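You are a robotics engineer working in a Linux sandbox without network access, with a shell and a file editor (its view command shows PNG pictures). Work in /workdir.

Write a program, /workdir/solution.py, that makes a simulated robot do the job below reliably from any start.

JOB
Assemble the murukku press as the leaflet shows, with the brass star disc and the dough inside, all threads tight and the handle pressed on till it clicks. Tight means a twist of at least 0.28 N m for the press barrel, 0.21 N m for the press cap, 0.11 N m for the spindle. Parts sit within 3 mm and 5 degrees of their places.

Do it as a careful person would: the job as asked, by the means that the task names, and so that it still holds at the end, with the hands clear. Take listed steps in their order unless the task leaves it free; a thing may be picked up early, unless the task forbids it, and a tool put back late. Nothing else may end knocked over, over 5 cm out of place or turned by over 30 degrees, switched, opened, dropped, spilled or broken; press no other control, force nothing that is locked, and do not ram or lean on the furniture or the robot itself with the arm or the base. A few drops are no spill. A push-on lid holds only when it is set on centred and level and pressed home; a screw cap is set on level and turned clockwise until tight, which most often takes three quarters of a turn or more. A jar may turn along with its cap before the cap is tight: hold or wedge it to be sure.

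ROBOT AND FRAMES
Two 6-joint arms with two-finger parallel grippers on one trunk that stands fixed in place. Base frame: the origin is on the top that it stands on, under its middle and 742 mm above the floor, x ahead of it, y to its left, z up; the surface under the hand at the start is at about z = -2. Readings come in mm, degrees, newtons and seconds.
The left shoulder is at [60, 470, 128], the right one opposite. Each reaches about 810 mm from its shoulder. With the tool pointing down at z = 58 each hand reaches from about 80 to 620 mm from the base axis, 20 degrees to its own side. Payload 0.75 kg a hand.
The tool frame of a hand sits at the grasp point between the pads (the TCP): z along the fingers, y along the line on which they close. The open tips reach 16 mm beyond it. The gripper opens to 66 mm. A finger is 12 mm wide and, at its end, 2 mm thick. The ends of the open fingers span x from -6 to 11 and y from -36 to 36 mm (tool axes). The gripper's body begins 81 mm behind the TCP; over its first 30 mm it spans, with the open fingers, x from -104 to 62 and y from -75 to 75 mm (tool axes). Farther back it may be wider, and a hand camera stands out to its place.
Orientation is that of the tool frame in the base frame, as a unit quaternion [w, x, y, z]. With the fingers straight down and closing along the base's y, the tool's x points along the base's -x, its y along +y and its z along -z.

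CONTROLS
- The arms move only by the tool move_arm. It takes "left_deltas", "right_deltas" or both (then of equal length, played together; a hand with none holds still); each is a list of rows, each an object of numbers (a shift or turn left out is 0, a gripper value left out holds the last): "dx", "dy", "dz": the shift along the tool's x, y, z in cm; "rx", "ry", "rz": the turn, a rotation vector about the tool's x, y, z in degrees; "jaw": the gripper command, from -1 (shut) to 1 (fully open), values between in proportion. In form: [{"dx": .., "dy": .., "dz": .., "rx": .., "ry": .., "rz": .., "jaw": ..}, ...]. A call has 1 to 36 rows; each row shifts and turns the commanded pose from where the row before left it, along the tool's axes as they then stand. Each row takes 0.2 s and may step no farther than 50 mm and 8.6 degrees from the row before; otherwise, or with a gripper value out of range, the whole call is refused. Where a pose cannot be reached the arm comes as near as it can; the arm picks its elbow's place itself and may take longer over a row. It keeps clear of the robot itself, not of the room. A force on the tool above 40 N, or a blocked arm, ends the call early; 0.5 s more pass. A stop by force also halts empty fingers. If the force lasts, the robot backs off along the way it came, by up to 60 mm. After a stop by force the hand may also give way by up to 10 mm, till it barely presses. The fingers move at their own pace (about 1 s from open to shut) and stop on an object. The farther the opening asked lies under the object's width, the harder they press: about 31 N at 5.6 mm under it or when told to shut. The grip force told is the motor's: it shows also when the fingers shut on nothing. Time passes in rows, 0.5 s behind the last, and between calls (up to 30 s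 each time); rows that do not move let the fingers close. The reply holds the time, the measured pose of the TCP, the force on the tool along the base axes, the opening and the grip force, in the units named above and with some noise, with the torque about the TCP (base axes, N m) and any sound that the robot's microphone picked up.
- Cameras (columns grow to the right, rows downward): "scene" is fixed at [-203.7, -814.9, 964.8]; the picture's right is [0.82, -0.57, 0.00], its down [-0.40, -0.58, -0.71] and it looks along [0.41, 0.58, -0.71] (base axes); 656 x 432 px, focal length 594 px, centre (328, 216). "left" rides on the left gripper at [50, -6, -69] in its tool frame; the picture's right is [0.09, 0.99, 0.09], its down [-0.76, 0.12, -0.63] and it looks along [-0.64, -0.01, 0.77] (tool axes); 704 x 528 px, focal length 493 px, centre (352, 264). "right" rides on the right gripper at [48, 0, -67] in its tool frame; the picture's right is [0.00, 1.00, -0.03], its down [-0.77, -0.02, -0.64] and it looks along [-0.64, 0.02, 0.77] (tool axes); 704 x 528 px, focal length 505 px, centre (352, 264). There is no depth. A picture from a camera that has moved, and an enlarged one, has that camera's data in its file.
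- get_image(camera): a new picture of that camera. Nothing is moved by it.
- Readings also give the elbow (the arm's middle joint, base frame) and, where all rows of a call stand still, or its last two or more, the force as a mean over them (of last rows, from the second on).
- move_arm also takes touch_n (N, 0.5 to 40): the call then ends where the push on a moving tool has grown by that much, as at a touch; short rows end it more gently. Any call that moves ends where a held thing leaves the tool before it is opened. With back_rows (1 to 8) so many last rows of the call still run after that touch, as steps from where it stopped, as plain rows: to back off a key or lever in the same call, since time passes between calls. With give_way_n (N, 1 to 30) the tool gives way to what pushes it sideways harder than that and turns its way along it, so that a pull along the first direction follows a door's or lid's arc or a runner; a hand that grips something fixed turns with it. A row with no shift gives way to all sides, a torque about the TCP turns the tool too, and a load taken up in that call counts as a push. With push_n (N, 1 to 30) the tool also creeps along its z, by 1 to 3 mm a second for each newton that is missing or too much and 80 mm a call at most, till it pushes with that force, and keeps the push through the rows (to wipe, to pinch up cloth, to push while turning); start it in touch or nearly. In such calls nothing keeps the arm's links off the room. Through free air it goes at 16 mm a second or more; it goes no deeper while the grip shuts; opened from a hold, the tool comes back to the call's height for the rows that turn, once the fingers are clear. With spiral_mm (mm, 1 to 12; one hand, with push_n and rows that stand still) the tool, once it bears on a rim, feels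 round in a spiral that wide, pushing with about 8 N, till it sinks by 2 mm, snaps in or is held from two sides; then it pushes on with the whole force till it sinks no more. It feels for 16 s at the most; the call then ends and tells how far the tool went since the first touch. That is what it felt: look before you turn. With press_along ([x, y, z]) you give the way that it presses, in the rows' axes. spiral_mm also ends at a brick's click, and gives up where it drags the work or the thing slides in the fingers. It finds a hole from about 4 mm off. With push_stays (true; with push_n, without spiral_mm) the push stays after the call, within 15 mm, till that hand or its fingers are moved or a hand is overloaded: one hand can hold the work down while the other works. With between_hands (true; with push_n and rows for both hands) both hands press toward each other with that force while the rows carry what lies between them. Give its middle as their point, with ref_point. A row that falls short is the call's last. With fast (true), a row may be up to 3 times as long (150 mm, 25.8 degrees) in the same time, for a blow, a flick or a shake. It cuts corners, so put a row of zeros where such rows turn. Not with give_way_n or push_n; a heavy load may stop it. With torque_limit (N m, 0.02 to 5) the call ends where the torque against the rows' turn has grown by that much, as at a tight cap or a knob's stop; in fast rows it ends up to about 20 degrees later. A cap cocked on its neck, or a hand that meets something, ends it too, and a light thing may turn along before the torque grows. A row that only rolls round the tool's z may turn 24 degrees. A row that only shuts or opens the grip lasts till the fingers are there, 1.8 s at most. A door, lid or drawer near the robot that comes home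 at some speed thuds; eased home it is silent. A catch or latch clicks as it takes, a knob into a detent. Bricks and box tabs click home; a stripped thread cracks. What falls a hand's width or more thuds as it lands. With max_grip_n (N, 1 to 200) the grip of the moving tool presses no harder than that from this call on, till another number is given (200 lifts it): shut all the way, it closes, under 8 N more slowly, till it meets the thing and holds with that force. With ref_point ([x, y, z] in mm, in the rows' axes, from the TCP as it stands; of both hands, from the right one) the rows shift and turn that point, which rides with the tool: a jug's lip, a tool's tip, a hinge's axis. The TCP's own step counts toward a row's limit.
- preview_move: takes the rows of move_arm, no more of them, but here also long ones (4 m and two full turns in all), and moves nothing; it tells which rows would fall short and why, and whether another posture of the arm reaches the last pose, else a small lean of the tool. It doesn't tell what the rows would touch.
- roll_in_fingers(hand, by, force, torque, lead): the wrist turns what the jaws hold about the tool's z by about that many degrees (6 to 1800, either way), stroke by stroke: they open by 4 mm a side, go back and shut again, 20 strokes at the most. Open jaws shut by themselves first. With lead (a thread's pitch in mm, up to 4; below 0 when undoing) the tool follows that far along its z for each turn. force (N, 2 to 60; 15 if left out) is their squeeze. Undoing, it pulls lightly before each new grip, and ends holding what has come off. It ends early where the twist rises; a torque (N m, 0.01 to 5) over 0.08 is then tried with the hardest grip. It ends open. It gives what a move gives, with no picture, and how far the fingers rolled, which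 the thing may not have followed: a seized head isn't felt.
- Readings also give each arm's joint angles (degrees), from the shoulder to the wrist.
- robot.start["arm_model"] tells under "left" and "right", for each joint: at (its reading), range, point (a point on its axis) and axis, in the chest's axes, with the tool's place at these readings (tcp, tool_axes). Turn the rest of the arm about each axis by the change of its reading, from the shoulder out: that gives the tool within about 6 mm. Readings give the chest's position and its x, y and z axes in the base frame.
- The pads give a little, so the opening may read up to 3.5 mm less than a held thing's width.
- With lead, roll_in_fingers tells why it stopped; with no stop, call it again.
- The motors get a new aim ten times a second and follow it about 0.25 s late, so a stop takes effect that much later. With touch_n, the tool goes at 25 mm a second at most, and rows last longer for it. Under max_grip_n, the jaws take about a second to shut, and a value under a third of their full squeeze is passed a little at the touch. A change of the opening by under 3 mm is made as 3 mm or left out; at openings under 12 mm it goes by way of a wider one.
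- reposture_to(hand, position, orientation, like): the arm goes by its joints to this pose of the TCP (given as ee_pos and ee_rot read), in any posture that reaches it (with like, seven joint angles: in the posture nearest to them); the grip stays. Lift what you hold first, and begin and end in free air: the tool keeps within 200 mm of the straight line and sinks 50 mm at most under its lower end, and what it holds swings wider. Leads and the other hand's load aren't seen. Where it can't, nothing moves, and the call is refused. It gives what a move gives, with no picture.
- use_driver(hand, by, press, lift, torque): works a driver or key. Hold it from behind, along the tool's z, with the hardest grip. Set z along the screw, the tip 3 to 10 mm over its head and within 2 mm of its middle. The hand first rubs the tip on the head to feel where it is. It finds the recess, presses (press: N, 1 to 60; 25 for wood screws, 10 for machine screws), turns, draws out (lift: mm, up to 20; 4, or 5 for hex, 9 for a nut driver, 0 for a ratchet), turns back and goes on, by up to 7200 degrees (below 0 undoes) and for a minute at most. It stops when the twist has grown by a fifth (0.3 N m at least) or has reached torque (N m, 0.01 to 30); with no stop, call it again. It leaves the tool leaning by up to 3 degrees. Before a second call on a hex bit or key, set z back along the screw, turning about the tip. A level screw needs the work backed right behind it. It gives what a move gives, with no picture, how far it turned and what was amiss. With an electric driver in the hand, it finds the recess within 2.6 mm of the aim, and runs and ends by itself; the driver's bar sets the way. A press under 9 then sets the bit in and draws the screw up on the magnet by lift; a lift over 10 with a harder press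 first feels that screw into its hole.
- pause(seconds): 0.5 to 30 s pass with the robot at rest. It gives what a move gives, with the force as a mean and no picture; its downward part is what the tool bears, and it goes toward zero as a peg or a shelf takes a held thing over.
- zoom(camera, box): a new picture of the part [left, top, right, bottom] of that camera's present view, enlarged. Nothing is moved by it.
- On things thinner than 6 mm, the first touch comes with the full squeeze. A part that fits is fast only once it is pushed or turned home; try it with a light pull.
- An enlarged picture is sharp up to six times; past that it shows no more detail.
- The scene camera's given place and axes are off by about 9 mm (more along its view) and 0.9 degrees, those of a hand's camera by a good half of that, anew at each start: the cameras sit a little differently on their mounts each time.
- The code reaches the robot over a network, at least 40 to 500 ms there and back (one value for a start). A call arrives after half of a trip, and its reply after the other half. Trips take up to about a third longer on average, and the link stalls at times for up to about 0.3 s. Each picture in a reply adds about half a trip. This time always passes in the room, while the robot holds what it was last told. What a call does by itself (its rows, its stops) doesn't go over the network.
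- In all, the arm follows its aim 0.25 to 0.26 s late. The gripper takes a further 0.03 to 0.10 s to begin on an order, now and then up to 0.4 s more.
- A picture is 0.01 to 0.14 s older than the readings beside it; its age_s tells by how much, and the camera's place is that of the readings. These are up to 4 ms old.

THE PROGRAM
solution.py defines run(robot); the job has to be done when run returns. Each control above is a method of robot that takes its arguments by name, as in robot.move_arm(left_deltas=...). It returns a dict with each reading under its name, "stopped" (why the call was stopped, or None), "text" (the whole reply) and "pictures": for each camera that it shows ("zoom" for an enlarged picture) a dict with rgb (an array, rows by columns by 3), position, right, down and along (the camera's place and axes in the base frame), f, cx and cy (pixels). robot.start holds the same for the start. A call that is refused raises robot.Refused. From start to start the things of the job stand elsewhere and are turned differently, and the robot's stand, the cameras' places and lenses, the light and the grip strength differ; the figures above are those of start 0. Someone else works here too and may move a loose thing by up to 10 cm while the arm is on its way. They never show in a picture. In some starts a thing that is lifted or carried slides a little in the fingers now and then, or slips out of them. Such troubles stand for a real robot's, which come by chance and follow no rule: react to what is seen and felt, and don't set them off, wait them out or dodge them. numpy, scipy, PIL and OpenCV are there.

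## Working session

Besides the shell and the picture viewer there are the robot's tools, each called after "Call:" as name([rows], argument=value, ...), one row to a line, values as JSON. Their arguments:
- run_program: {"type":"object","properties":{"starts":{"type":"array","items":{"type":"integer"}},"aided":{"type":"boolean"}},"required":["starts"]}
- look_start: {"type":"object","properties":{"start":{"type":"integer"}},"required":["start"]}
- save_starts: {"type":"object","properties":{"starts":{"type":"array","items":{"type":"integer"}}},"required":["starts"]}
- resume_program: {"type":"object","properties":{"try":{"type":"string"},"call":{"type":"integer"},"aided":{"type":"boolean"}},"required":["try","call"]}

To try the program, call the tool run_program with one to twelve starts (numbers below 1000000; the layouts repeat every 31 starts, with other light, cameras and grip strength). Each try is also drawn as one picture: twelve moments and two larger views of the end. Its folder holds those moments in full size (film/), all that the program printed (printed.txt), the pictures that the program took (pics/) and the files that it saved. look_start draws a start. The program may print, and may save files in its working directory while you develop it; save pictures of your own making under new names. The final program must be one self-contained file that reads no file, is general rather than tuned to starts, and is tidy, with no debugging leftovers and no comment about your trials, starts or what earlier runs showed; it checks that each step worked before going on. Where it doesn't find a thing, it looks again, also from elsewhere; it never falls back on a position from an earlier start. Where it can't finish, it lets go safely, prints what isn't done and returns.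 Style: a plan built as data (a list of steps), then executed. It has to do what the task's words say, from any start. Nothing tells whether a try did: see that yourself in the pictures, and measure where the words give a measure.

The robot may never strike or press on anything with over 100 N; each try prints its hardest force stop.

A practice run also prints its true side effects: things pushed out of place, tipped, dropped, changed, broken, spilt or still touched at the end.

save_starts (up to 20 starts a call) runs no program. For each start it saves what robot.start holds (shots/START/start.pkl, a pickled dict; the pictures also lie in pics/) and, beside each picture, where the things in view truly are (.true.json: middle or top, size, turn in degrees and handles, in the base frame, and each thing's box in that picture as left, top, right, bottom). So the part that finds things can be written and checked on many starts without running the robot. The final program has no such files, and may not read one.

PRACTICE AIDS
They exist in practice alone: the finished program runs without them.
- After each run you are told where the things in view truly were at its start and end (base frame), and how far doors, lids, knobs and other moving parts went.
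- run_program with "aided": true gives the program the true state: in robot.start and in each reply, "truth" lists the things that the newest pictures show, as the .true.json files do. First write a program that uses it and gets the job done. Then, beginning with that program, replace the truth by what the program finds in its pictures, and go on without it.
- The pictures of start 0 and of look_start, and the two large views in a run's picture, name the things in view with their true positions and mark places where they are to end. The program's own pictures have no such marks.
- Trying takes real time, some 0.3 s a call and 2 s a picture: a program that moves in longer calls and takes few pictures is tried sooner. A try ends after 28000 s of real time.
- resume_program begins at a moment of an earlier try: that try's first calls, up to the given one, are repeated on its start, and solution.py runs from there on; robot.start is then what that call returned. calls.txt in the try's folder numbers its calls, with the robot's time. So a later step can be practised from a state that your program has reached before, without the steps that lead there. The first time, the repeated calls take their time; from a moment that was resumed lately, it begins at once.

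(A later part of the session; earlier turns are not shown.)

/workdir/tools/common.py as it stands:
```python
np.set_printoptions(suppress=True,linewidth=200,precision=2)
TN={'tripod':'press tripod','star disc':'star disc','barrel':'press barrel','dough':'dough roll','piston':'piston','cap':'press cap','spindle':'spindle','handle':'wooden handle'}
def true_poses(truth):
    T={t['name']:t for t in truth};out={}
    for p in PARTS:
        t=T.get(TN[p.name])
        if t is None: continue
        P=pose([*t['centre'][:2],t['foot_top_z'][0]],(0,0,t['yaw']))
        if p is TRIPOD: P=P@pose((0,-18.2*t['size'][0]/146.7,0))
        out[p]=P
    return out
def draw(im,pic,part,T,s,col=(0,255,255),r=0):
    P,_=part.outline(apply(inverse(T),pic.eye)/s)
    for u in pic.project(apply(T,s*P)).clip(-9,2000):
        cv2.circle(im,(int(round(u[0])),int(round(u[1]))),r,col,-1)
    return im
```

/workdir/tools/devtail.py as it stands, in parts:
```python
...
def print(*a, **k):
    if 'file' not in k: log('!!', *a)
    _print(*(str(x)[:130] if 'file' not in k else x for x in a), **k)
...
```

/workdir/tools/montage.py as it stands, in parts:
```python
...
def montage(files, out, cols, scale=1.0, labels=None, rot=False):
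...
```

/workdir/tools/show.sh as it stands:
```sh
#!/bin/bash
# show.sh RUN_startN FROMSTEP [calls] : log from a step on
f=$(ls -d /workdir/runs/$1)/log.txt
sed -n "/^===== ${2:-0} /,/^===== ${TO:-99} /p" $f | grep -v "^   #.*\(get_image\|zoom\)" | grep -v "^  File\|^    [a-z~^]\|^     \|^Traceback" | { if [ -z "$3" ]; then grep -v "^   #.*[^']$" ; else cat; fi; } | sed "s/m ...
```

```bash
cd /workdir && cat src/b_shapes.py && cat src/c_vision.py
```

```text
# -------------------------------------------------------------------- shapes
# A solid gives the edges that it shows to an eye, as (points, tangents), and
# tells which points it hides from that eye.

SKIN = 0.05


def segment(a, b, count):
    along = (np.arange(count)[:, None] + 0.8) / (count + 0.6)
    return a + along * (b - a), np.tile(unit(b - a), (count, 1))


def rounded(points, one, other, fillet, eye):
    """Where a rounded edge between faces with these normals shows, and if it is a silhouette."""
    facing_one = ((eye - points) * one).sum(1, keepdims=True)
    facing_other = ((eye - points) * other).sum(1, keepdims=True)
    silhouette = facing_one * facing_other < 0
    normal = np.where(silhouette, abs(facing_other) * one + abs(facing_one) * other, one + other)
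    return points + fillet * (unit(normal) - one - other), silhouette[:, 0]


class Tube:
    """Upright tube. shows: o/O outer rim below/above, i/I inner rim, s sides."""

    def __init__(self, inner, outer, bottom, top, shows, fillet=0.0, at=(0, 0, 0)):
        self.inner, self.outer, self.bottom, self.top = inner, outer, bottom, top
        self.shows, self.fillet, self.at = shows, fillet, np.array(at, float)

    def edges(self, eye):
        rims = {"o": (self.outer, self.bottom), "O": (self.outer, self.top),
                "i": (self.inner, self.bottom), "I": (self.inner, self.top)}
        for key, (radius, z) in rims.items():
            if key in self.shows:
                count = 64 if radius > 16 else 28
                angle = (np.arange(count) + 0.5) * 2 * np.pi / count
                out = np.c_[np.cos(angle), np.sin(angle), np.zeros(count)]
                points, tangents = self.at + radius * out + z * UP, np.cross(UP, out)
                if self.fillet and key in "oO":
                    points, silhouette = rounded(points, out, UP if key == "O" else -UP, self.fillet, eye)
                    sharp = silhouette | (self.fillet < 1)
                    points, tangents = points[sharp], tangents[sharp]
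                yield points, tangents
        if "s" in self.shows:
            half = np.arccos(min(1, self.outer / (flat_distance(eye, self.at) + 1e-9))) / RAD
            count = 12 if self.top - self.bottom > 24 else 5
            for side in (half, -half):
                foot = self.at + self.outer * toward(bearing(eye - self.at) + side)
                yield segment(foot + self.bottom * UP, foot + self.top * UP, count)

    def hides(self, points, eye):
        start, ray = points - self.at, eye - points
        rise = np.where(abs(ray[:, 2]) < 1e-9, 1e-9, ray[:, 2])
        skin = SKIN + 0.3 * self.fillet
        a = (self.bottom + skin - start[:, 2]) / rise
        b = (self.top - skin - start[:, 2]) / rise
        enter, leave = np.minimum(a, b).clip(0), np.maximum(a, b).clip(None, 1)
        start, ray = start[:, :2], ray[:, :2]
        nearest = np.clip(-(start * ray).sum(1) / ((ray ** 2).sum(1) + 1e-9), enter, leave)
        radius = [np.linalg.norm(start + t[:, None] * ray, axis=1) for t in (nearest, enter, leave)]
        return ((enter < leave) & (radius[0] < self.outer - skin)
                & (np.maximum(radius[1], radius[2]) > self.inner + SKIN))


class Prism:
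    """Upright regular prism with a corner at the given bearing."""

    def __init__(self, sides, radius, bottom, top, corner):
        angles = corner + np.arange(sides) * 360 / sides
        self.corners = np.array([radius * toward(a) for a in angles])
        self.bottom, self.top = bottom * UP, top * UP
        self.normals = np.array([toward(a + 180 / sides) for a in angles] + [UP, -UP])
        self.levels = np.r_[[radius * np.cos(np.pi / sides)] * sides, top, -bottom]

    def edges(self, eye):
        for a, b in zip(self.corners, np.roll(self.corners, 1, 0)):
            yield segment(a + self.top, b + self.top, 5)
            yield segment(a + self.bottom, b + self.bottom, 5)
            yield segment(a + self.bottom, a + self.top, 3)

    def hides(self, points, eye):
        rate = (eye - points) @ self.normals.T
        t = (self.levels - SKIN - points @ self.normals.T) / np.where(abs(rate) < 1e-9, 1e-9, rate)
        return np.where(rate < 0, t, 0).max(1).clip(0) < np.where(rate >= 0, t, 1).min(1).clip(None, 1)


class Rod:
    """Round bar between two points."""

    def __init__(self, a, b, radius):
        self.a, self.b, self.radius = np.array(a, float), np.array(b, float), radius

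    def edges(self, eye):
        side = self.radius * unit(np.cross(self.b - self.a, eye - self.a))
        yield segment(self.a + side, self.b + side, 6)
        yield segment(self.a - side, self.b - side, 6)

    def hides(self, points, eye):
        ray = unit(eye - points)[:, None]
        centres = np.linspace(self.a, self.b, 10)[None] - points[:, None]
        ahead = (centres * ray).sum(2, keepdims=True).clip(0)
        return np.linalg.norm(centres - ahead * ray, axis=2).min(1) < self.radius - 0.2


class Block:
    """Box with rounded edges."""

    def __init__(self, centre, half, fillet):
        self.centre, self.half, self.fillet = np.array(centre, float), np.array(half, float), fillet
        self.normals = np.r_[np.eye(3), -np.eye(3)]
        self.levels = np.tile(self.half, 2) - 0.3 * fillet + self.normals @ self.centre

    def edges(self, eye):
        for axis, first, second in product(range(3), (1, -1), (1, -1)):
            along, one, other = np.roll(np.eye(3), -axis, 0) * [[1], [first], [second]]
            middle, reach = self.centre + (one + other) * self.half, along * (self.half - self.fillet)
            points, tangents = segment(middle - reach, middle + reach, int(reach.sum() / 2) + 2)
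            points, silhouette = rounded(points, one, other, self.fillet, eye)
            yield points[silhouette], tangents[silhouette]

    hides = Prism.hides


class Star:
    """Outline of a six-pointed opening."""

    def __init__(self, centre, outer, inner, point):
        self.corners = np.array([centre + (inner if k % 2 else outer) * toward(point + 30 * k)
                                 for k in range(12)])

    def edges(self, eye):
        following = np.roll(self.corners, 1, 0)
        yield (self.corners + following) / 2, unit(following - self.corners)

    def hides(self, points, eye):
        return np.zeros(len(points), bool)


@dataclass(eq=False)
class Part:
    """A thing at scale 1, with its origin under its middle."""
    name: str
    round_solids: list
    other_solids: list
    period: float       # it looks the same after this turn; 0 if it is round
    radius: float
    height: float
    rest: float         # height above the table at which it is laid out
    colour: str
    patch: tuple        # radius and height of a circle on it that has this colour
    warp: np.ndarray = field(default_factory=lambda: np.eye(3))

    @cached_property
    def cloud(self):
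        """Points all round the part, about 8 mm apart."""
        points = np.concatenate([points for solid in self.round_solids + self.other_solids
                                 for a in range(20, 360, 90) for points, _ in solid.edges(500 * (toward(a) + UP))])
        points = np.r_[[[0, 0, 0], [0, 0, self.height]], points]
        return points[np.unique(np.round(points / (8, 8, 4)), axis=0, return_index=True)[1]]

    def outline(self, eye, only_round=False):
        eye = np.linalg.solve(self.warp, eye)
        solids = self.round_solids + ([] if only_round else self.other_solids)
        edges = [edge for solid in solids for edge in solid.edges(eye)]
        points, tangents = (np.concatenate(column) for column in zip(*edges))
        seen = ~self.hides(points, eye)
        seen &= abs((unit(eye - points) * tangents).sum(1)) < 0.985
        return points[seen] @ self.warp.T, tangents[seen] @ self.warp.T

    def hides(self, points, eye):
        return np.any([s.hides(points, eye) for s in self.round_solids + self.other_solids], axis=0)


LEGS = (90, 210, 330)
FOOT_CIRCLE, FOOT_RADIUS = 72.1, 10.7

TRIPOD = Part(
    "tripod", [Tube(28.85, 36.05, 61.0, 76.5, "oOI"), Tube(20.95, 28.85, 61.0, 65.25, "iI")],
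    [solid for leg in LEGS for solid in (
        Tube(0, FOOT_RADIUS, 0, 7.1, "O", 0.6, FOOT_CIRCLE * toward(leg)),
        Rod(39.7 * toward(leg) + 62.2 * UP, 54.8 * toward(leg) + 55.6 * UP, 4.75),
        Rod(60.3 * toward(leg) + 47 * UP, 70.9 * toward(leg) + 12 * UP, 4.75))],
    120, 36.0, 76.5, 0.0, "brass", (32.5, 76.5))
DISC = Part(
    "star disc", [Tube(0, 27.5, 0, 2.8, "O")],
    [Star(11.5 * toward(a) + 2.8 * UP, 6.8, 3.25, 0) for a in (0, 120, 240)],
    120, 27.5, 2.8, 12.2, "brass", (23.0, 2.8))
BARREL = Part(
    "barrel", [Tube(24.8, 27.95, 0, 85.2, "oOI"), Tube(24.8, 27.5, 10, 75, "s")], [],
    0, 28.0, 85.2, 4.0, "brass", (26.3, 85.2))
DOUGH = Part(
    "dough", [Tube(0, 21.5, 0, 55, "oOs", 4.8), Tube(0, 18.5, 55, 58.0, "O")], [],
    0, 21.5, 58.0, 4.0, "dough", (12.0, 57.5))
PISTON = Part(
    "piston", [Tube(0, 24.2, 0, 7.1, "oO"), Tube(0, 8.9, 7.1, 21.9, "oOs")], [],
    0, 24.2, 24.0, 4.0, "brass", (17.0, 7.1))
CAP = Part(
    "cap", [Tube(0, 31.7, 0, 11.5, "oO", 0.7), Tube(5.25, 13.0, 11.5, 27.1, "I")],
    [Prism(6, 16.1, 11.5, 27.1, 30)],
    60, 32.0, 27.1, 4.0, "brass", (24.0, 11.5))
SPINDLE = Part(
    "spindle", [Tube(0, 4.85, 35, 69.2, "s"), Tube(0, 11.8, 69.2, 85.2, "oOs"),
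                Tube(0, 3.45, 85.2, 95, "s")], [],
    0, 12.0, 98.0, 4.0, "steel", (8.0, 85.2))
HANDLE = Part(
    "handle", [Tube(0, 10.7, 0, 16.9, "O")],
    [Block((32.9 * end, 0, 9.0), (22.6, 7.5, 9.0), 4.8) for end in (1, -1)],
    180, 56.0, 18.0, 4.0, "brass", (6.0, 17.5))
PARTS = (TRIPOD, DISC, BARREL, DOUGH, PISTON, CAP, SPINDLE, HANDLE)
BARE_SPINDLE = replace(SPINDLE, round_solids=[Tube(0, 4.85, 0, 35, "os"), *SPINDLE.round_solids])

FINGERTIP = np.array([3.2, 0.0, 16.0])      # middle of the fingers' ends, tool frame
FULL_OPENING = 66.0


def finger_section(opening, side, back):
    """Corners of a finger's cross-section so far behind its end, in the tool frame."""
    far, near = -5.0 - 0.361 * back, 5.05 + 0.196 * back
    inner, outer = -0.09 + 0.101 * back, 1.51 + 0.453 * back
    return FINGERTIP + [[x, side * (opening / 2 + y), -back]
                        for x, y in ((far, inner), (near, inner), (near, outer), (far, outer))]


def finger_outline(opening):
    edges = []
    for side in (1, -1):
        end, root = finger_section(opening, side, 0), finger_section(opening, side, 36)
        edges += [segment(end[0], end[1], 10), segment(end[1], end[2], 2),
                  segment(end[0], root[0], 14), segment(end[2], root[2], 14)]
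    return tuple(np.concatenate(column) for column in zip(*edges))


def hand_cloud(opening):
    """Points on the underside of the fingers, the camera and the gripper's body, in the tool frame."""
    fingers = [finger_section(opening, side, back) for side in (1, -1) for back in range(0, 97, 12)]
    camera = product(np.linspace(25, 80, 4), np.linspace(-31, 31, 4), [-44])
    body = product(np.linspace(-104, 62, 9), np.linspace(-75, 75, 8), [-81])
    return np.concatenate([*fingers, list(camera), list(body)])


# -------------------------------------------------------------------- vision

OPPONENT = np.array([[1 / 3, 1 / 3, 1 / 3], [0.8, 0, -0.8], [-0.4, 0.8, -0.4]], np.float32)
COLOURS = {                      # ranges of hue (degrees) and saturation
    "brass": ((15, 62), (0.42, 1.0)),
    "dough": ((12, 70), (0.15, 0.66)),
    "steel": ((0, 360), (0.0, 0.28)),
    "any": ((0, 360), (0.0, 1.0)),
}
GOOD_FIT, SURE_FIT = 0.76, 0.85  # share of a part's edges that a picture has to show


def sample(image, uv, border=cv2.BORDER_CONSTANT, method=cv2.INTER_LINEAR):
    uv = uv.astype(np.float32)
    return cv2.remap(image, uv[..., 0], uv[..., 1], method, borderMode=border)


class Picture:
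    """A camera picture with the best present estimate of the camera's pose."""

    def __init__(self, data):
        self.rgb = np.ascontiguousarray(data["rgb"], np.uint8)
        self.f = float(data["f"])
        self.centre = np.array([data["cx"], data["cy"]], float) - 0.5
        self.camera = pose_from_axes(data["position"], [data["right"], data["down"], data["along"]])
        self.blocked = np.zeros(self.rgb.shape[:2], np.uint8)
        self._edge_maps = {}

    @cached_property
    def channels(self):
        return cv2.GaussianBlur(self.rgb.astype(np.float32), (0, 0), 0.8) @ OPPONENT.T

    @cached_property
    def hsv(self):
        return cv2.cvtColor(cv2.blur(self.rgb, (3, 3)).astype(np.float32) / 255, cv2.COLOR_RGB2HSV)

    @cached_property
    def noise(self):
        step = self.channels[::3, 2::3][:, :200] - self.channels[::3, :-2:3][:, :200]
        return max(0.4, float(np.median(np.linalg.norm(step, axis=2))) / 2)

    def shed(self):
        """Free the memory of what was derived from the pixels."""
        self._edge_maps = {}
        for name in ("channels", "hsv"):
            vars(self).pop(name, None)

    @property
    def eye(self):
        return self.camera[:3, 3]

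    def project(self, points):
        local = (points - self.eye) @ self.camera[:3, :3]
        return self.centre + self.f * local[..., :2] / np.maximum(local[..., 2:], 1)

    def project_edges(self, points, tangents):
        uv = self.project(points)
        along = unit(self.project(points + 0.1 * tangents) - uv)
        return uv, np.c_[along[:, 1], -along[:, 0]]

    def pixels_per_mm(self, point):
        return self.f / max(20.0, (point - self.eye) @ self.camera[:3, 2])

    def edge_gradient(self, points, normals):
        """Pixels that each edge moves along its normal per mm that its point moves."""
        local = (points - self.eye) @ self.camera[:3, :3]
        rate = np.c_[normals, -(normals * local[:, :2]).sum(1) / local[:, 2]]
        return self.f / local[:, 2:] * rate @ self.camera[:3, :3].T

    def shows(self, uv):
        rows, columns = self.blocked.shape
        ok = np.all((uv > 4) & (uv < (columns - 5, rows - 5)), axis=-1)
        ok[ok] = self.blocked[uv[ok][:, 1].astype(int), uv[ok][:, 0].astype(int)] == 0
        return ok

    def block(self, points):
        """Ignore the pixels behind the convex hull of these points."""
        hull = cv2.convexHull(self.project(points).clip(-20000, 20000).astype(np.int32))
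        cv2.fillConvexPoly(self.blocked, hull, 1)
        cv2.polylines(self.blocked, [hull], True, 1, int(self.f / 50))

    def agreement(self, uv, normals, blur):
        """How well edges with these normals fit the picture at uv, from -1 to 1."""
        if blur not in self._edge_maps:
            gx = cv2.Sobel(self.channels, cv2.CV_32F, 1, 0) / 8
            gy = cv2.Sobel(self.channels, cv2.CV_32F, 0, 1) / 8
            weight = (self.blocked == 0) / ((gx * gx + gy * gy).sum(2) + (5 * self.noise) ** 2)
            doubled = np.dstack([(gx * gx - gy * gy).sum(2) * weight, 2 * (gx * gy).sum(2) * weight])
            self._edge_maps[blur] = cv2.GaussianBlur(doubled.astype(np.float32), (0, 0), blur)
        x, y = normals.T
        found = sample(self._edge_maps[blur], uv)
        return found[..., 0] * (x * x - y * y) + found[..., 1] * 2 * x * y

    def nearest_edges(self, uv, normals, reach):
        """Offset along each normal to the likeliest edge, and whether there is one."""
        steps = np.arange(-reach - 1, reach + 1.01, 0.5)
        across = uv[:, None] + steps[None, :, None] * normals[:, None]
        along = np.c_[-normals[:, 1], normals[:, 0]][:, None]
        strips = [sample(self.channels, across + shift * along, cv2.BORDER_REPLICATE, cv2.INTER_CUBIC)
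                  for shift in (-1.5, 0, 1.5)]
        profile = sum(strips) / 3
        slope = np.linalg.norm(profile[:, 2:] - profile[:, :-2], axis=2)
        sideways = np.linalg.norm(strips[2] - strips[0], axis=2)[:, 2:-2] / 3
        before, here, after = slope[:, :-2], slope[:, 1:-1], slope[:, 2:]
        peak = (here >= before) & (here > after) & (here > 2.5 * self.noise) & (here > 1.8 * sideways)
        merit = peak * np.sqrt(here) * np.exp(-0.5 * (steps[2:-2] / (0.7 * reach)) ** 2)
        best = np.arange(len(uv)), merit.argmax(1)
        bend = np.minimum(before[best] - 2 * here[best] + after[best], -1e-6)
        found = merit[best] > 0
        offset = steps[2:-2][best[1]] + 0.25 * (before[best] - after[best]) / bend
        return np.where(found, offset, 0.0), found

    def has_colour(self, uv, colour):
        hue, saturation, value = np.moveaxis(sample(self.hsv, uv, method=cv2.INTER_NEAREST), -1, 0)
        hues, saturations = COLOURS[colour]
        return ((hue >= hues[0]) & (hue <= hues[1]) & (value > 0.1 * (colour != "any"))
                & (saturation >= saturations[0]) & (saturation <= saturations[1]))


@dataclass(eq=False)
class Sighting:
    """An outline fitted to a picture."""
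    picture: Picture
    pose: np.ndarray
    points: np.ndarray      # on the model, at scale 1
    uv: np.ndarray
    normals: np.ndarray
    weights: np.ndarray
    quality: float          # share of the edges in view that were found
    in_view: float          # share of the outline that is in view; a long one counts as whole sooner
    exposed: float          # the share that is not hidden


def fit_outline(picture, outline, guess, scale, spread, reaches, hidden=None):
    """Fit a pose to the picture's edges; spread is how far it may be from guess."""
    T = guess
    prior = 1 / np.square(spread)
    for reach in reaches:
        points, tangents = outline(apply(inverse(T), picture.eye) / scale)
        placed = apply(T, scale * points)
        uv, normals = picture.project_edges(placed, tangents @ T[:3, :3].T)
        exposed = ~hidden(placed) if hidden else np.ones(len(placed), bool)
        seen = picture.shows(uv) & exposed
        if seen.sum() < 16:
            return None
        points, uv, normals = points[seen], uv[seen], normals[seen]
        offset, found = picture.nearest_edges(uv, normals, reach)
        uv = uv + offset[:, None] * normals
        slack = max(0.5, reach / 4)
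        for _ in range(3):
            placed = apply(T, scale * points)
            miss = ((uv - picture.project(placed)) * normals).sum(1)
            weights = found / (1 + (miss / slack) ** 2) / (2 * slack) ** 2
            rate = picture.edge_gradient(placed, normals)
            jacobian = np.c_[rate, np.cross(placed - T[:3, 3], rate) * RAD]
            T = nudged(T, np.linalg.solve(jacobian.T @ (jacobian * weights[:, None]) + np.diag(prior),
                                          jacobian.T @ (weights * miss) + prior * difference(guess, T)))
    quality = float(np.mean(found & (abs(miss) < 2 * slack)))
    shares = np.minimum([seen.sum(), exposed.sum()], 200) / min(len(seen), 200)
    return Sighting(picture, T, points, uv, normals, weights, quality, *shares)


def fit_part(picture, part, guess, scale, spread, hidden=None):
    """Fit a part that lies within a few mm of guess, at any turn about its axis."""
    density = picture.pixels_per_mm(apply(guess, scale * part.height * UP))
    fine = max(2.0, 0.7 * density)
    reaches = [max(fine, mm * density) for mm in (4, 3, 2, 1.2, 0, 0)]
    if part.period:
        rough = fit_outline(picture, lambda eye: part.outline(eye, True), guess, scale, spread,
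                            reaches[:4], hidden)
        if rough is None:
            return None

        def merit(T):
            points, tangents = part.outline(apply(inverse(T), picture.eye) / scale)
            uv, normals = picture.project_edges(apply(T, scale * points), tangents @ T[:3, :3].T)
            return picture.agreement(uv[None], normals, 1.5).mean()

        guess = max((rough.pose @ spun(a) for a in np.arange(-part.period / 2, part.period / 2, 3)), key=merit)
        reaches = reaches[1:]
    return fit_outline(picture, part.outline, guess, scale, spread, reaches, hidden)


def likely_places(picture, part, guess, scale, radius, count, hidden):
    """Level shifts of guess, within radius, at which the picture resembles the part."""
    tile = min(radius, 30.0)
    tiles = np.arange(-np.ceil((radius - tile) / 60), np.ceil((radius - tile) / 60) + 1) * 60
    patch = scale * np.array([part.patch[0] * toward(a) + part.patch[1] * UP for a in range(0, 360, 30)])
    places = []
    for x, y in product(tiles, tiles):
        T = pose((x, y, 0)) @ guess
        top = apply(T, scale * part.height * UP)
        density = picture.pixels_per_mm(top)
        margin = (tile + (part.radius if count == 1 else 0)) * density
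        uv = picture.project(top)
        if np.any(uv < -margin) or np.any(uv > np.array(picture.blocked.shape[::-1]) + margin):
            continue
        blur = 1.5 if density < 2.5 else 3.0
        steps = np.arange(-tile, tile + 0.01, max(0.6, 1.4 * blur / density))
        shifts = np.stack(np.meshgrid(steps, steps, [0.0]), -1).reshape(-1, 1, 3)
        uv = picture.project(apply(T, patch) + shifts)
        in_view = picture.shows(uv)
        coloured = (picture.has_colour(uv, part.colour) & in_view).sum(1)
        shifts = shifts[coloured >= np.maximum(3, 0.7 * in_view.sum(1))]
        if not len(shifts):
            continue
        points, tangents = part.outline(apply(inverse(T), picture.eye) / scale, True)
        points, tangents = apply(T, scale * points), tangents @ T[:3, :3].T
        normals = picture.project_edges(points, tangents)[1]
        merit = picture.agreement(picture.project(points + shifts), normals, blur)
        merit = (merit * ~hidden(points)).mean(1)
        places.append((merit.max(), pose(shifts[merit.argmax(), 0]) @ T))
    chosen = []
    for _, T in sorted(places, key=lambda place: -place[0]):
        if len(chosen) < count and all(flat_distance(T[:3, 3], other[:3, 3]) > 8 for other in chosen):
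            chosen.append(T)
    return chosen


def fit_camera_mount(picture, told_mount, opening):
    """The camera's pose in the tool frame, from where it sees the fingers."""
    picture.camera = told_mount
    points, tangents = finger_outline(opening)
    normals = picture.project_edges(points, tangents)[1]
    sideways = np.arange(-14, 14.1, 1.0)
    shifts = np.stack(np.meshgrid(sideways, sideways, np.arange(-24, 24.1, 2.0)), -1).reshape(-1, 1, 3)
    shifts = shifts @ told_mount[:3, :3].T
    merit = picture.agreement(picture.project(points + shifts), normals, 3.0).sum(1)
    fit = fit_outline(picture, lambda eye: (points, tangents), pose(shifts[merit.argmax(), 0]), 1.0,
                      (10, 10, 10, 0.5, 0.5, 0.5), (12, 6, 3, 2, 2))
    return inverse(fit.pose) @ told_mount if fit else told_mount
```

```bash
cd /workdir && cat tools/devtail.py && W=200 tools/show.sh 036_start4 9 c | sed -n 18,60p
```

```text
# ---- development harness
import pickle as _pk, os as _os, sys as _sys, json as _js, time as _tm, traceback as _tb, io as _io
np.set_printoptions(suppress=True, linewidth=200, precision=2)
_LOG = open('log.txt', 'w')
def log(*a):
    print(*a, file=_LOG); _LOG.flush()
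exec(open('/workdir/tools/common.py').read())
class Proxy:
    def __init__(s, robot, n=0):
        s.r, s.n, s.start, s.Refused, s.truth, s.t0 = robot, n, robot.start, robot.Refused, {}, _tm.time()
        s.note(robot.start)
    def note(s, o):
        for t in o.get('truth') or []:
            b = s.truth.get(t['name']); held = [TN[a.load.part.name] for a in (RIG[0].arms if RIG else []) if a.load]
            if b and 'centre' in t and t['name'] not in held and np.abs(np.subtract(t['centre'], b['centre'])).max() > 2.5: log('  MOVED', t['name'], b['centre'], t['centre'], t.get('tilt'))
            s.truth[t['name']] = t
    def __getattr__(s, name):
        def call(**kw):
            s.n += 1
            o = getattr(s.r, name)(**kw); s.note(o)
            h = kw.get('hand') or ('left' if 'left_deltas' in kw else 'right')
            opts = {k: (len(v) if k.endswith('deltas') else v) for k, v in kw.items() if k not in ('position', 'orientation', 'like')}
            if h + '_ee_pos' in o:
                std = ('time', 'left_', 'right_', 'chest', 'left joints allow', 'right joints allow')
                extra = [l for l in o['text'].split('\n') if l and not l.startswith(std)]
                log(f"   #{s.n} t{o['time']:.0f} {name[:6]} {opts} p{o[h+'_ee_pos']} F{o[h+'_contact_force']} M{o[h+'_ft_torque']} o{o[h+'_opening']} g{o[h+'_grip_force']}", 'STOP:' + str(o['stopped']) if o['stopped'] else '', extra or '')
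            else: log(f"   #{s.n} {name} {opts}", o.get('text', '')[:200] if name == 'preview_move' else '')
            return o
        return call
_IMS = {}
def _im(f, near):
    f = f if _os.path.exists(f) and f.startswith('/workdir/runs') else _os.path.join(_os.path.dirname(near), _os.path.basename(f))
    o = cv2.imread(f, -1); _IMS[id(o)] = (f, o); return o
class _P(_pk.Pickler):
    def persistent_id(s, o):
        if isinstance(o, Proxy): return ('robot',)
        if isinstance(o, np.ndarray) and o.dtype == np.uint8 and o.size > 100000:
            if id(o) not in _IMS:
                _IMS[id(o)] = (_os.path.abspath(f'im_{len(_IMS)}.png'), o); cv2.imwrite(_IMS[id(o)][0], o)
            return ('image', _IMS[id(o)][0])
        if isinstance(o, Part) and o in PARTS: return ('part', o.name)
        if isinstance(o, type) and globals().get(o.__name__) is o and o.__module__ == Arm.__module__: return ('class', o.__name__)
def save(rig, name):
    for p in rig.world.placements:
        for x in p.sightings: x.picture.shed()
    n = rig.left.robot.n
    _P(open(f'ck_{n:04d}_{name}.pkl', 'wb')).dump((n, rig)); log('== checkpoint', name, n, 'real %.0f s' % (_tm.time() - rig.left.robot.t0))
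def load(f, proxy):
    class U(_pk.Unpickler):
        def persistent_load(s, i): return proxy if i[0] == 'robot' else _im(i[1], f) if i[0] == 'image' else globals()[i[1]] if i[0] == 'class' else next(p for p in PARTS if p.name == i[1])
    n, rig = U(open(f, 'rb')).load()
    if proxy: proxy.n = n
    return rig
_observe = World.observe
def _obs(self, picture, *a, **k):
    n = list(self.placements); t = _tm.process_time(); S = _observe(self, picture, *a, **k)
    log('  seen', ' '.join(f'{p.name}:{v.quality:.2f}/{v.in_view:.1f}' for p, v in S.items()), '| cost %.1f s %.3f table %.1f' % (self.cost, self.scale, self.table), 'new', [p.part.name for p in self.placements if p not in n], 'slack', picture.slack, '%.1fs' % (_tm.process_time() - t))
    if getattr(picture, 'n', 0) and getattr(RIG[0], 'done', 0):
        if a and a[0] and a[0][0] not in S:
            log('  MISSED', a[0][0].name, picture.n); _MISS.append(1)
            if len(_MISS) < 5: RIG[0].missed = (picture, a[0][0]); save(RIG[0], 'miss'); del RIG[0].missed
        L = picture.arm.load
        overlay(picture, [(p, self.current[p].pose) for p in self.current if p in S or p in (a[0] if a else ())] + ([(L.part, picture.arm.tool @ L.pose)] if L else []), self.scale, 'obs')
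    return S
World.observe = _obs
_look = Arm.look
def _lk(self):
    p = _look(self); p.n = self.robot.n; return p
Arm.look = _lk
_settle = Arm.settle
def _st(self, target, point=FINGERTIP, *a, **k):
    n = self.robot.n; r = _settle(self, target, point, *a, **k)
    log('  settled', self.robot.n - n, 'calls, miss', difference(self.tool @ pose(point), target @ pose(point)), 'sag', self.sag); return r
Arm.settle = _st
def report(rig):
    TP = true_poses(list(rig.left.robot.truth.values()))
    for a in rig.arms: log(a.side, a.errors)
    for p in rig.world.current.values(): log(' ', p.part.name, len(p.sightings), p.at, 'tilt %.1f' % tilt_of(p.pose), difference(p.pose, TP[p.part])[:3] if p.part in TP else '')
def truth(rig, *names):
    for n in names: log('  TRUE', rig.left.robot.truth.get(TN[n]))
def run(robot):
    proxy = Proxy(robot)
    try:
        rig = load(RESUME, proxy) if RESUME else Rig(proxy); RIG.append(rig)
        if 'script' in globals(): return script(rig)
        for number, step in list(enumerate(PLAN))[getattr(rig, 'done', 0):STOP]:
            log('=====', number, step[0])
            ok = carry_out(proxy, rig, *step); rig.done = number + 1
            if not ok:
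                print('Not done:', step[0]); log('GIVE UP'); give_up(proxy, rig); return
            if number == 0: report(rig)
            if proxy.truth or number == 0: save(rig, f's{number}')
        print('ok', proxy.n, 'calls; real %.0f s' % (_tm.time() - proxy.t0))
    except Exception:
        log(_tb.format_exc()); _print(_tb.format_exc()[-300:])
RIG, _MISS = [], []
_print = print
def print(*a, **k):
    if 'file' not in k: log('!!', *a)
    _print(*(str(x)[:130] if 'file' not in k else x for x in a), **k)
_ml = Arm.measure_load
_fp = fit_outline
_FITS = []
def fit_outline(*a, **k):
    f = _fp(*a, **k); _FITS.append(round(f.quality, 2) if f else 0); return f
def _m(self, p):
    _FITS.clear(); b = self.load.pose; r = _ml(self, p); L = self.load
    log('  LOAD', L.part.name, 'foot', L.foot, 'lean', L.pose[:2, 2] / RAD, 'moved', L.foot - b[:3, 3], 'q', _FITS[0], max(_FITS), len(_FITS), 'vs truth', _vs(L.part, self.tool @ L.pose)); return r
Arm.measure_load = _m
def _vs(part, T):
    TP = true_poses(list(RIG[0].left.robot.truth.values()))
    return (apply(T, part.height / 2 * UP) - apply(TP[part], part.height / 2 * UP), RIG[0].left.robot.truth[TN[part.name]]['tilt']) if part in TP else ''
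_ins = Rig.inspect
def _i(self, part, h, axis):
    r = _ins(self, part, h, axis); P = self.world.current[part]
    log('  INSPECT', part.name, 'proud %.2f tilt %.1f' % (r, tilt_of(P.pose)), P.at, 'moved', (P.at - axis)[:2], 'vs truth', _vs(part, P.pose), 'tripod yaw', self.left.robot.truth.get('press tripod', {}).get('yaw')); return r
Rig.inspect = _i
_dip = Arm.dip
def _d(self, point, depth, force):
    p = apply(self.tool, point); _dip(self, point, depth, force); log('  DIP %.1f' % depth, apply(self.tool, point) - p)
Arm.dip = _d
_tw = Arm.twist
_TW = []
def _t(self, seconds=0.0):
    r = _tw(self, seconds); _TW.append(('m%.2f' if seconds else '%.2f') % r); return r
Arm.twist = _t
_tts = turn_to_stop
def turn_to_stop(arm, *a):
    p, r0 = arm.tool[:3, 3], arm.rolled; r = _tts(arm, *a); log('  STROKE', r, '%.0f..%.0f' % (r0, arm.rolled), p, arm.tool[:3, 3] - p, arm.opening, ' '.join(_TW).replace('0.', '.')); _TW.clear(); return r
def overlay(picture, items, s, name):
    im = cv2.resize(picture.rgb, None, fx=1, fy=1)
    for part, T in items: draw(im, picture, part, T, s, r=1)
    cv2.imwrite(f'ov_{picture.n:04d}_{name}.jpg', im[..., ::-1])
def scene(rig, at, half=90):
    r = rig.left.robot; p = Picture(SCENE0[0] if SCENE0 else r.get_image(camera='scene')['pictures']['scene'])
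    if not SCENE0: SCENE0.append(dict(rgb=p.rgb, f=p.f, cx=p.centre[0]+.5, cy=p.centre[1]+.5, position=p.eye, right=p.camera[:3,0], down=p.camera[:3,1], along=p.camera[:3,2]))
    c = p.project(np.array(at, float)); h = half * p.pixels_per_mm(np.array(at, float))
    r.zoom(camera='scene', box=[int(max(0, c[0]-1.5*h)), int(max(0, c[1]-h)), int(min(p.rgb.shape[1], c[0]+1.5*h)), int(min(p.rgb.shape[0], c[1]+h))])
SCENE0 = []
 #396 t793 mv 11} p[141.7, -86.8, 290.7] F[-2.0, -12.1, -9.2] M[0.27, .07, .07] o24.5 g32.8 
 LOAD spindle foot [-.25 1.67 91.41] lean [0.42 -1.09] moved [-.21 .04 1.16] q .82 .89 3 vs truth (([-1.35, 1.83, 1.45]), 1)
 #398 t795 mv 5} p[141.2, -87.5, 278.2] F[-.9, .3, 5.2] M[-.23, .01, -.04] o24.5 g32.8 
 #399 t796 mv 2} p[141.4, -87.5, 277.7] F[-1.6, -1.1, 1.3] M[-.06, -.12, -.06] o24.5 g33.3 
 #400 t798 mv 2} p[142.6, -88.0, 277.4] F[1.8, 10.8, .0] M[0.17, .07, -.01] o24.5 g33.3 
 #401 t799 mv 2} p[142.4, -88.1, 278.2] F[0.7, 3.8, -6.4] M[-.42, -.04, -.07] o24.5 g33.3 
 settled 3 calls, miss [0.21 -.84 2.98 -.25 .11 .06]
 LOAD spindle foot [0.14 1.64 90.6 ] lean [0.4 -.98] moved [0.39 -.03 -.81] q .88 .88 1 vs truth (([-1.08, 1.47, 2.77]), 0)
 #403 t801 mv 3} p[142.6, -87.2, 280.1] F[0.4, 1.1, -8.0] M[-.18, -.1, -.08] o24.5 g32.8 
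 #404 t802 mv 2} p[142.2, -88.0, 277.6] F[-.1, 1.8, 4.6] M[-.39, .03, .01] o24.5 g32.7 
 #405 t803 mv 2} p[142.0, -86.9, 275.9] F[-3.1, -13.9, -8.6] M[-.29, .04, .02] o24.5 g33.1 
 #406 t804 mv 2} p[142.3, -87.2, 279.7] F[2.1, 10.3, -.5] M[-.31, .14, .03] o24.5 g32.9 
 #407 t806 mv 2} p[142.2, -88.0, 277.5] F[-1.3, 1.2, 5.2] M[-.37, .06, -.07] o24.5 g32.6 
 #408 t807 mv 2} p[142.6, -87.4, 278.1] F[-3.1, -15.0, -11.7] M[0.33, -.07, .01] o24.5 g33.1 
 settled 5 calls, miss [-.02 -.12 3.7 -.02 .23 .17]
 LOAD spindle foot [-.4 1.32 90.49] lean [0.91 -1.1 ] moved [-.54 -.32 -.11] q .84 .89 2 vs truth (([-.63, 1.36, 2.79]), 0)
 #410 t810 mv 10} p[141.8, -86.9, 274.9] F[-5.6, -16.6, 3.0] M[0.43, .01, -.05] o24.5 g33.0 
 DIP 8.8 [-1.07 -.88 -3.2 ]
 #411 t812 mv 3} p[142.3, -87.5, 277.9] F[0.8, 2.6, -8.1] M[0.38, -.01, -.01] o24.5 g33.0 
 #412 t813 mv 2} p[142.7, -87.2, 279.8] F[-.4, -4.1, -.4] M[-.35, -.04, -.01] o24.5 g33.2 
 #413 t814 mv 2} p[141.7, -86.6, 277.0] F[0.3, .1, 3.7] M[0.01, -.04, .05] o24.5 g32.9 
 settled 2 calls, miss [-.26 -.2 2.66 -.36 .06 .03]
 LOAD spindle foot [0.33 1.25 90.79] lean [0.44 -.98] moved [0.73 -.06 .3 ] q .81 .88 2 vs truth (([-1.54, .23, 2.36]), 0)
 #415 t817 mv 9} p[141.8, -86.5, 274.9] F[-3.2, -16.7, .9] M[0.39, -.05, .03] o24.5 g33.7 
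 DIP 7.4 [-.01 -.98 -2.09]
 #416 t819 mv 3} p[142.1, -86.5, 278.3] F[1.0, 8.2, -.9] M[-.39, -.04, -.06] o24.5 g32.8 
 #417 t820 mv 2} p[143.0, -84.5, 278.2] F[-4.3, -12.9, -7.1] M[-.26, .0, -.05] o24.5 g33.1 
 #418 t821 mv 2} p[143.2, -85.1, 278.9] F[2.3, 17.7, 4.8] M[0.37, -.1, .0] o24.5 g32.6 
 #419 t822 mv 2} p[143.6, -86.0, 280.2] F[3.0, 16.8, 4.9] M[0.23, -.07, -.01] o24.5 g33.2 
 #420 t824 mv 2} p[143.6, -86.8, 275.9] F[-1.3, -1.8, 1.7] M[0.23, -.05, -.02] o24.8 g33.2 
 #421 t825 mv 2} p[142.3, -87.9, 279.0] F[0.7, 5.4, -4.2] M[-.35, .11, .06] o24.5 g33.2 
 #422 t826 mv 2} p[144.1, -85.8, 277.8] F[-3.6, -15.6, -11.2] M[0.35, .03, -.01] o24.5 g33.2 
 #423 t827 mv 2} p[143.9, -86.0, 277.2] F[3.5, 14.2, 1.9] M[0.34, -.08, -.01] o24.5 g33.2 
 #424 t829 mv 2} p[143.3, -88.6, 279.3] F[4.7, 18.9, 7.5] M[-.3, .16, .08] o24.5 g32.8 
 #425 t830 mv 2} p[143.7, -86.0, 278.3] F[-1.5, -14.8, -10.7] M[0.09, .03, -.03] o24.5 g32.8 
 #426 t831 mv 2} p[143.4, -85.4, 276.9] F[1.2, 6.0, 5.6] M[-.16, .12, .0] o24.5 g33.3 
 #427 t832 mv 2} p[142.6, -86.2, 276.1] F[3.4, 16.8, 4.1] M[0.12, -.02, -.02] o24.5 g33.0 
 #428 t834 mv 2} p[143.9, -87.7, 279.2] F[0.1, 6.2, -3.8] M[-.16, -.01, -.04] o24.5 g33.3 
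 #429 t835 mv 2} p[144.0, -87.2, 278.7] F[-3.3, -14.2, -8.7] M[0.09, -.12, -.05] o24.5 g33.2 
 #430 t836 mv 2} p[142.8, -85.6, 276.4] F[-3.0, -15.3, -10.1] M[0.23, -.23, .04] o24.5 g33.3 
 settled 14 calls, miss [-.47 .24 1.81 -.37 .19 -.08]
 LOAD spindle foot [0.85 1.64 91.65] lean [0.15 -1.21] moved [0.52 .39 .87] q .81 .88 2 vs truth (([-.73, .35, 2.92]), 1)
 #432 t838 mv 3} p[143.5, -85.4, 281.3] F[0.9, 4.6, -6.2] M[-.16, .11, .03] o24.5 g33.3 
```

```bash
cd /workdir && ls runs/036_start4/pics | sed -n '150,175p' | tr '\n' ' '; ls runs/036_start4/ck_* runs/036_start20/ck_* runs/036_start0/ck_* runs/036_start2/ck_* | sed 's/runs.036_//' | tr '\n' ' '; cat tools/montage.py tools/lib.py tools/common.py
```

```text
270_left.png 290_left.json 290_left.png 298_right.json 298_right.png 301_right.json 301_right.png 304_right.json 304_right.png 306_right.json 306_right.png 313_right.json 313_right.png 315_right.json 315_right.png 318_right.json 318_right.png 324_right.json 324_right.png 328_right.json 328_right.png 330_right.json 330_right.png 336_right.json 336_right.png 338_right.json start0/ck_0029_s0.pkl start0/ck_0045_s1.pkl start0/ck_0072_s2.pkl start0/ck_0102_s3.pkl start0/ck_0168_s4.pkl start0/ck_0226_s5.pkl start0/ck_0247_s6.pkl start0/ck_0276_s7.pkl start0/ck_0347_s8.pkl start0/ck_0382_s9.pkl start0/ck_0476_s10.pkl start0/ck_0511_s11.pkl start0/ck_0526_miss.pkl start0/ck_0528_miss.pkl start0/ck_0530_miss.pkl start0/ck_0532_miss.pkl start0/ck_0534_s12.pkl start0/ck_0535_s13.pkl start2/ck_0029_s0.pkl start2/ck_0047_s1.pkl start2/ck_0080_s2.pkl start2/ck_0109_s3.pkl start2/ck_0188_s4.pkl start2/ck_0221_s5.pkl start2/ck_0243_s6.pkl start2/ck_0258_miss.pkl start2/ck_0260_miss.pkl start2/ck_0262_miss.pkl start2/ck_0264_miss.pkl start20/ck_0029_s0.pkl start20/ck_0044_s1.pkl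 start20/ck_0072_s2.pkl start20/ck_0181_s3.pkl start20/ck_0264_s4.pkl start20/ck_0297_s5.pkl start20/ck_0306_miss.pkl start20/ck_0331_s6.pkl start20/ck_0341_miss.pkl start20/ck_0343_miss.pkl start20/ck_0356_s7.pkl start20/ck_0427_s8.pkl start20/ck_0430_miss.pkl start4/ck_0029_s0.pkl start4/ck_0046_s1.pkl start4/ck_0077_s2.pkl start4/ck_0090_miss.pkl start4/ck_0092_miss.pkl start4/ck_0094_miss.pkl start4/ck_0130_s3.pkl start4/ck_0210_s4.pkl start4/ck_0260_s5.pkl start4/ck_0282_s6.pkl start4/ck_0306_s7.pkl start4/ck_0381_s8.pkl import sys
from PIL import Image, ImageDraw
def montage(files, out, cols, scale=1.0, labels=None, rot=False):
    ims=[Image.open(f).convert('RGB') if isinstance(f,str) else Image.fromarray(f) for f in files]
    if rot: ims=[i.rotate(180) for i in ims]
    ims=[i.resize((int(i.width*scale),int(i.height*scale)),Image.LANCZOS) for i in ims]
    w=max(i.width for i in ims);h=max(i.height for i in ims)
    rows=(len(ims)+cols-1)//cols
    M=Image.new('RGB',(w*cols,h*rows))
    d=ImageDraw.Draw(M)
    for k,i in enumerate(ims):
        M.paste(i,((k%cols)*w,(k//cols)*h))
        l=labels[k] if labels else (files[k][-34:] if isinstance(files[k],str) else str(k))
        d.text(((k%cols)*w+3,(k//cols)*h+3),l,fill=(255,255,0))
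    M.save(out)
if __name__=='__main__':
    montage(sys.argv[4:],sys.argv[1],int(sys.argv[2]),float(sys.argv[3]))
import os
os.environ['OMP_NUM_THREADS']='1';os.environ['OPENBLAS_NUM_THREADS']='1'
import sys,glob,pickle,time,json
sys.path.insert(0,'/workdir/tools')
from montage import montage
for _f in sorted(glob.glob('/workdir/src/[a-j]_*.py')): exec(compile(open(_f).read(),_f,'exec'))
exec(open('/workdir/tools/common.py').read())
np.set_printoptions(suppress=True,linewidth=200,precision=2)
TN={'tripod':'press tripod','star disc':'star disc','barrel':'press barrel','dough':'dough roll','piston':'piston','cap':'press cap','spindle':'spindle','handle':'wooden handle'}
def true_poses(truth):
    T={t['name']:t for t in truth};out={}
    for p in PARTS:
        t=T.get(TN[p.name])
        if t is None: continue
        P=pose([*t['centre'][:2],t['foot_top_z'][0]],(0,0,t['yaw']))
        if p is TRIPOD: P=P@pose((0,-18.2*t['size'][0]/146.7,0))
        out[p]=P
    return out
def draw(im,pic,part,T,s,col=(0,255,255),r=0):
    P,_=part.outline(apply(inverse(T),pic.eye)/s)
    for u in pic.project(apply(T,s*P)).clip(-9,2000):
        cv2.circle(im,(int(round(u[0])),int(round(u[1]))),r,col,-1)
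    return im
```

```bash
cd /workdir && ls runs/036_start4/ov_039* runs/036_start4/ov_038*; python - <<'E'
import sys; sys.path.insert(0,'tools')
from montage import montage
from PIL import Image
import numpy as np
r='runs/036_start4/'
fs=[r+'ov_0395_obs.jpg', r+'pics/397_right.png', r+'pics/409_right.png', 'runs/036_start2/ov_0258_obs.jpg']
import os
print([os.path.exists(f) for f in fs])
montage([f for f in fs if os.path.exists(f)],'tmp/m.png',2,1.0)
E
```

```text
runs/036_start4/ov_0381_obs.jpg
runs/036_start4/ov_0384_obs.jpg
runs/036_start4/ov_0387_obs.jpg
runs/036_start4/ov_0395_obs.jpg
[True, False, False, True]
```

View /workdir/tmp/m.png

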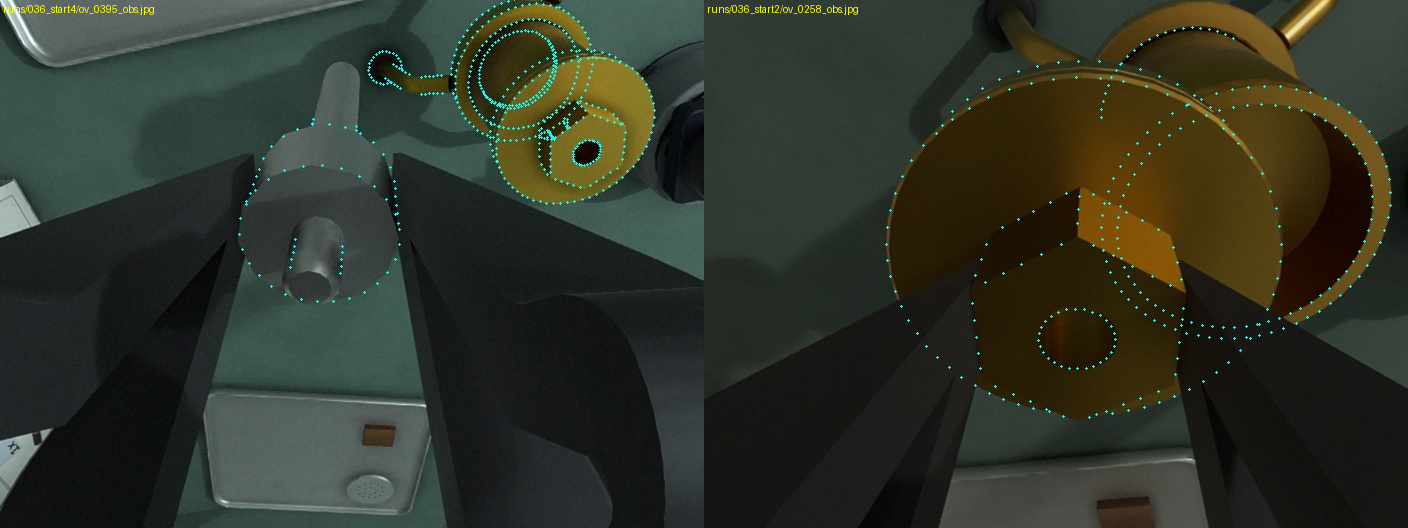

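```bash
cd /workdir && ls runs/036_start4/pics | grep png | awk -F_ '$1>390 && $1<470' | tr '\n' ' '; ls runs/036_start0/pics | grep png | awk -F_ '$1>355 && $1<385' | tr '\n' ' '; grep -n "get_image\|DIP" runs/036_start0/log.txt | sed -n '/#35[0-9]/,/#38[3-9]/p' | head -20
```

```text
428_right.png 431_right.png 434_right.png 436_right.png 442_right.png 445_right.png 450_right.png 457_right.png 462_right.png 503:   #350 get_image {'camera': 'right'} 
506:   #352 get_image {'camera': 'right'} 
514:   #358 get_image {'camera': 'right'} 
518:   #360 get_image {'camera': 'right'} 
537:   #377 get_image {'camera': 'right'} 
540:  DIP 8.2 [-0.   -0.33 -8.98]
544:   #382 get_image {'camera': 'right'} 
551:   #385 get_image {'camera': 'right'} 
```

```bash
cd /workdir && ls runs/036_start4/pics | grep png | tr '\n' ' ' | sed 's/_right.png/r/g; s/_left.png/l/g' | cut -c1-900; echo; grep get_image runs/036_start4/log.txt | sed 's/ *#\([0-9]*\).*/\1/' | tr '\n' ' ' | cut -c1-600; sed -n '395,412p' runs/036_start4/calls.txt | cut -c1-100
```

```text
000l 000r 000_scene.png 002l 005l 008l 011l 014l 017l 019l 024r 027r 030r 033r 036r 038r 041r 047l 049l 063r 067l 071l 074l 083l 086l 092l 1002r 1007r 1017r 101r 1021r 1023r 1026r 1034r 1041r 1047r 1056r 105l 1060r 1064r 1069r 1084r 108l 1090r 1095r 1104r 1109r 1115r 111l 1121r 1128r 1135r 1139r 1144r 1151r 1157r 1161r 117l 119l 122l 124l 127l 129l 135l 142l 150l 155l 161r 165r 247r 251l 254l 256l 268l 270l 290l 298r 301r 304r 306r 313r 315r 318r 324r 328r 330r 336r 338r 344r 350r 353r 428r 431r 434r 436r 442r 445r 450r 457r 462r 480r 486r 491r 502r 510r 520r 526r 544r 549r 554r 558r 565r 570r 583r 602r 617r 623r 631r 644r 651r 656r 663r 667r 670r 688r 692r 694r 702r 719r 727r 731r 740r 745r 751r 756r 761r 771r 774r 779r 788r 797r 807r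 813r 822r 831r 836r 850r 855r 866r 871r 873r 878r 882r 888r 893r 899r 903r 911r 915r 921r 923r 931r 936r 940r 942r 955r 962r 968r 975r 981r 992r 

2 4 6 8 10 12 14 17 19 21 23 25 27 29 33 35 46 49 52 54 62 64 70 77 80 83 85 90 92 94 96 98 100 106 112 120 124 130 133 210 213 216 218 229 231 250 257 260 263 265 271 273 276 282 285 287 293 295 301 306 309 381 384 387 389 395 397 402 409 414 431 437 442 453 461 470 476 494 499 503 507 514 519 532 550 565 571 579 591 598 603 610 614 617 634 638 640 648 665 672 676 685 690 696 701 706 715 718 723 732 741 751 757 765 774 779 793 798 809 813 815 820 824 830 835 841 845 853 857 862 864 872 877 881 883 896 903 909 916 921 932 942 947 957 961 963 966 974 980 986 995 999 1003 1008 1023 1029 1034 104
395 788.6 s get_image
396 792.6 s move_arm
397 793.0 s get_image
398 795.0 s move_arm
399 796.3 s move_arm
400 797.5 s move_arm
401 798.8 s move_arm
402 799.1 s get_image
403 800.7 s move_arm
404 801.9 s move_arm
405 803.2 s move_arm
406 804.4 s move_arm
407 805.6 s move_arm
408 806.9 s move_arm
409 807.2 s get_image
410 810.2 s move_arm
411 811.7 s move_arm
412 812.9 s move_arm
```

```bash
cd /workdir && cat > tools/pic.py <<'E'
import re,glob,sys,os
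sys.path.insert(0,'/workdir/tools')
def pic(run,n):
    d=f'/workdir/runs/{run}/'
    calls=[int(m) for m in re.findall(r'#(\d+) (?:get_image|zoom)',open(d+'log.txt').read())]
    fs=sorted([f for f in glob.glob(d+'pics/*.png')],key=lambda f:int(os.path.basename(f).split('_')[0]))
    return fs[len(fs)-len(calls)+calls.index(n)]
if __name__=='__main__':
    from montage import montage
    from PIL import Image
    import numpy as np
    cols,scale,crop=int(sys.argv[1]),float(sys.argv[2]),eval(sys.argv[3])
    items=[a.split(':') for a in sys.argv[4:]]
    L=[(r,int(n)) for r,ns in items for n in ns.split(',')]
    ims=[np.array(Image.open(pic(r,n)).convert('RGB').crop(crop) if crop else Image.open(pic(r,n)).convert('RGB')) for r,n in L]
    montage(ims,'/workdir/tmp/m.png',cols,scale,[f'{r} #{n}' for r,n in L])
E
python tools/pic.py 3 2.0 "(230,0,450,160)" 036_start4:409,414,437,461 036_start0:377 036_start20:$(grep -B4 -m1 "DIP 8.0" runs/036_start20/log.txt | grep get_image | sed 's/ *#\([0-9]*\).*/\1/' | tail -1)
```

```text
(no output)
```

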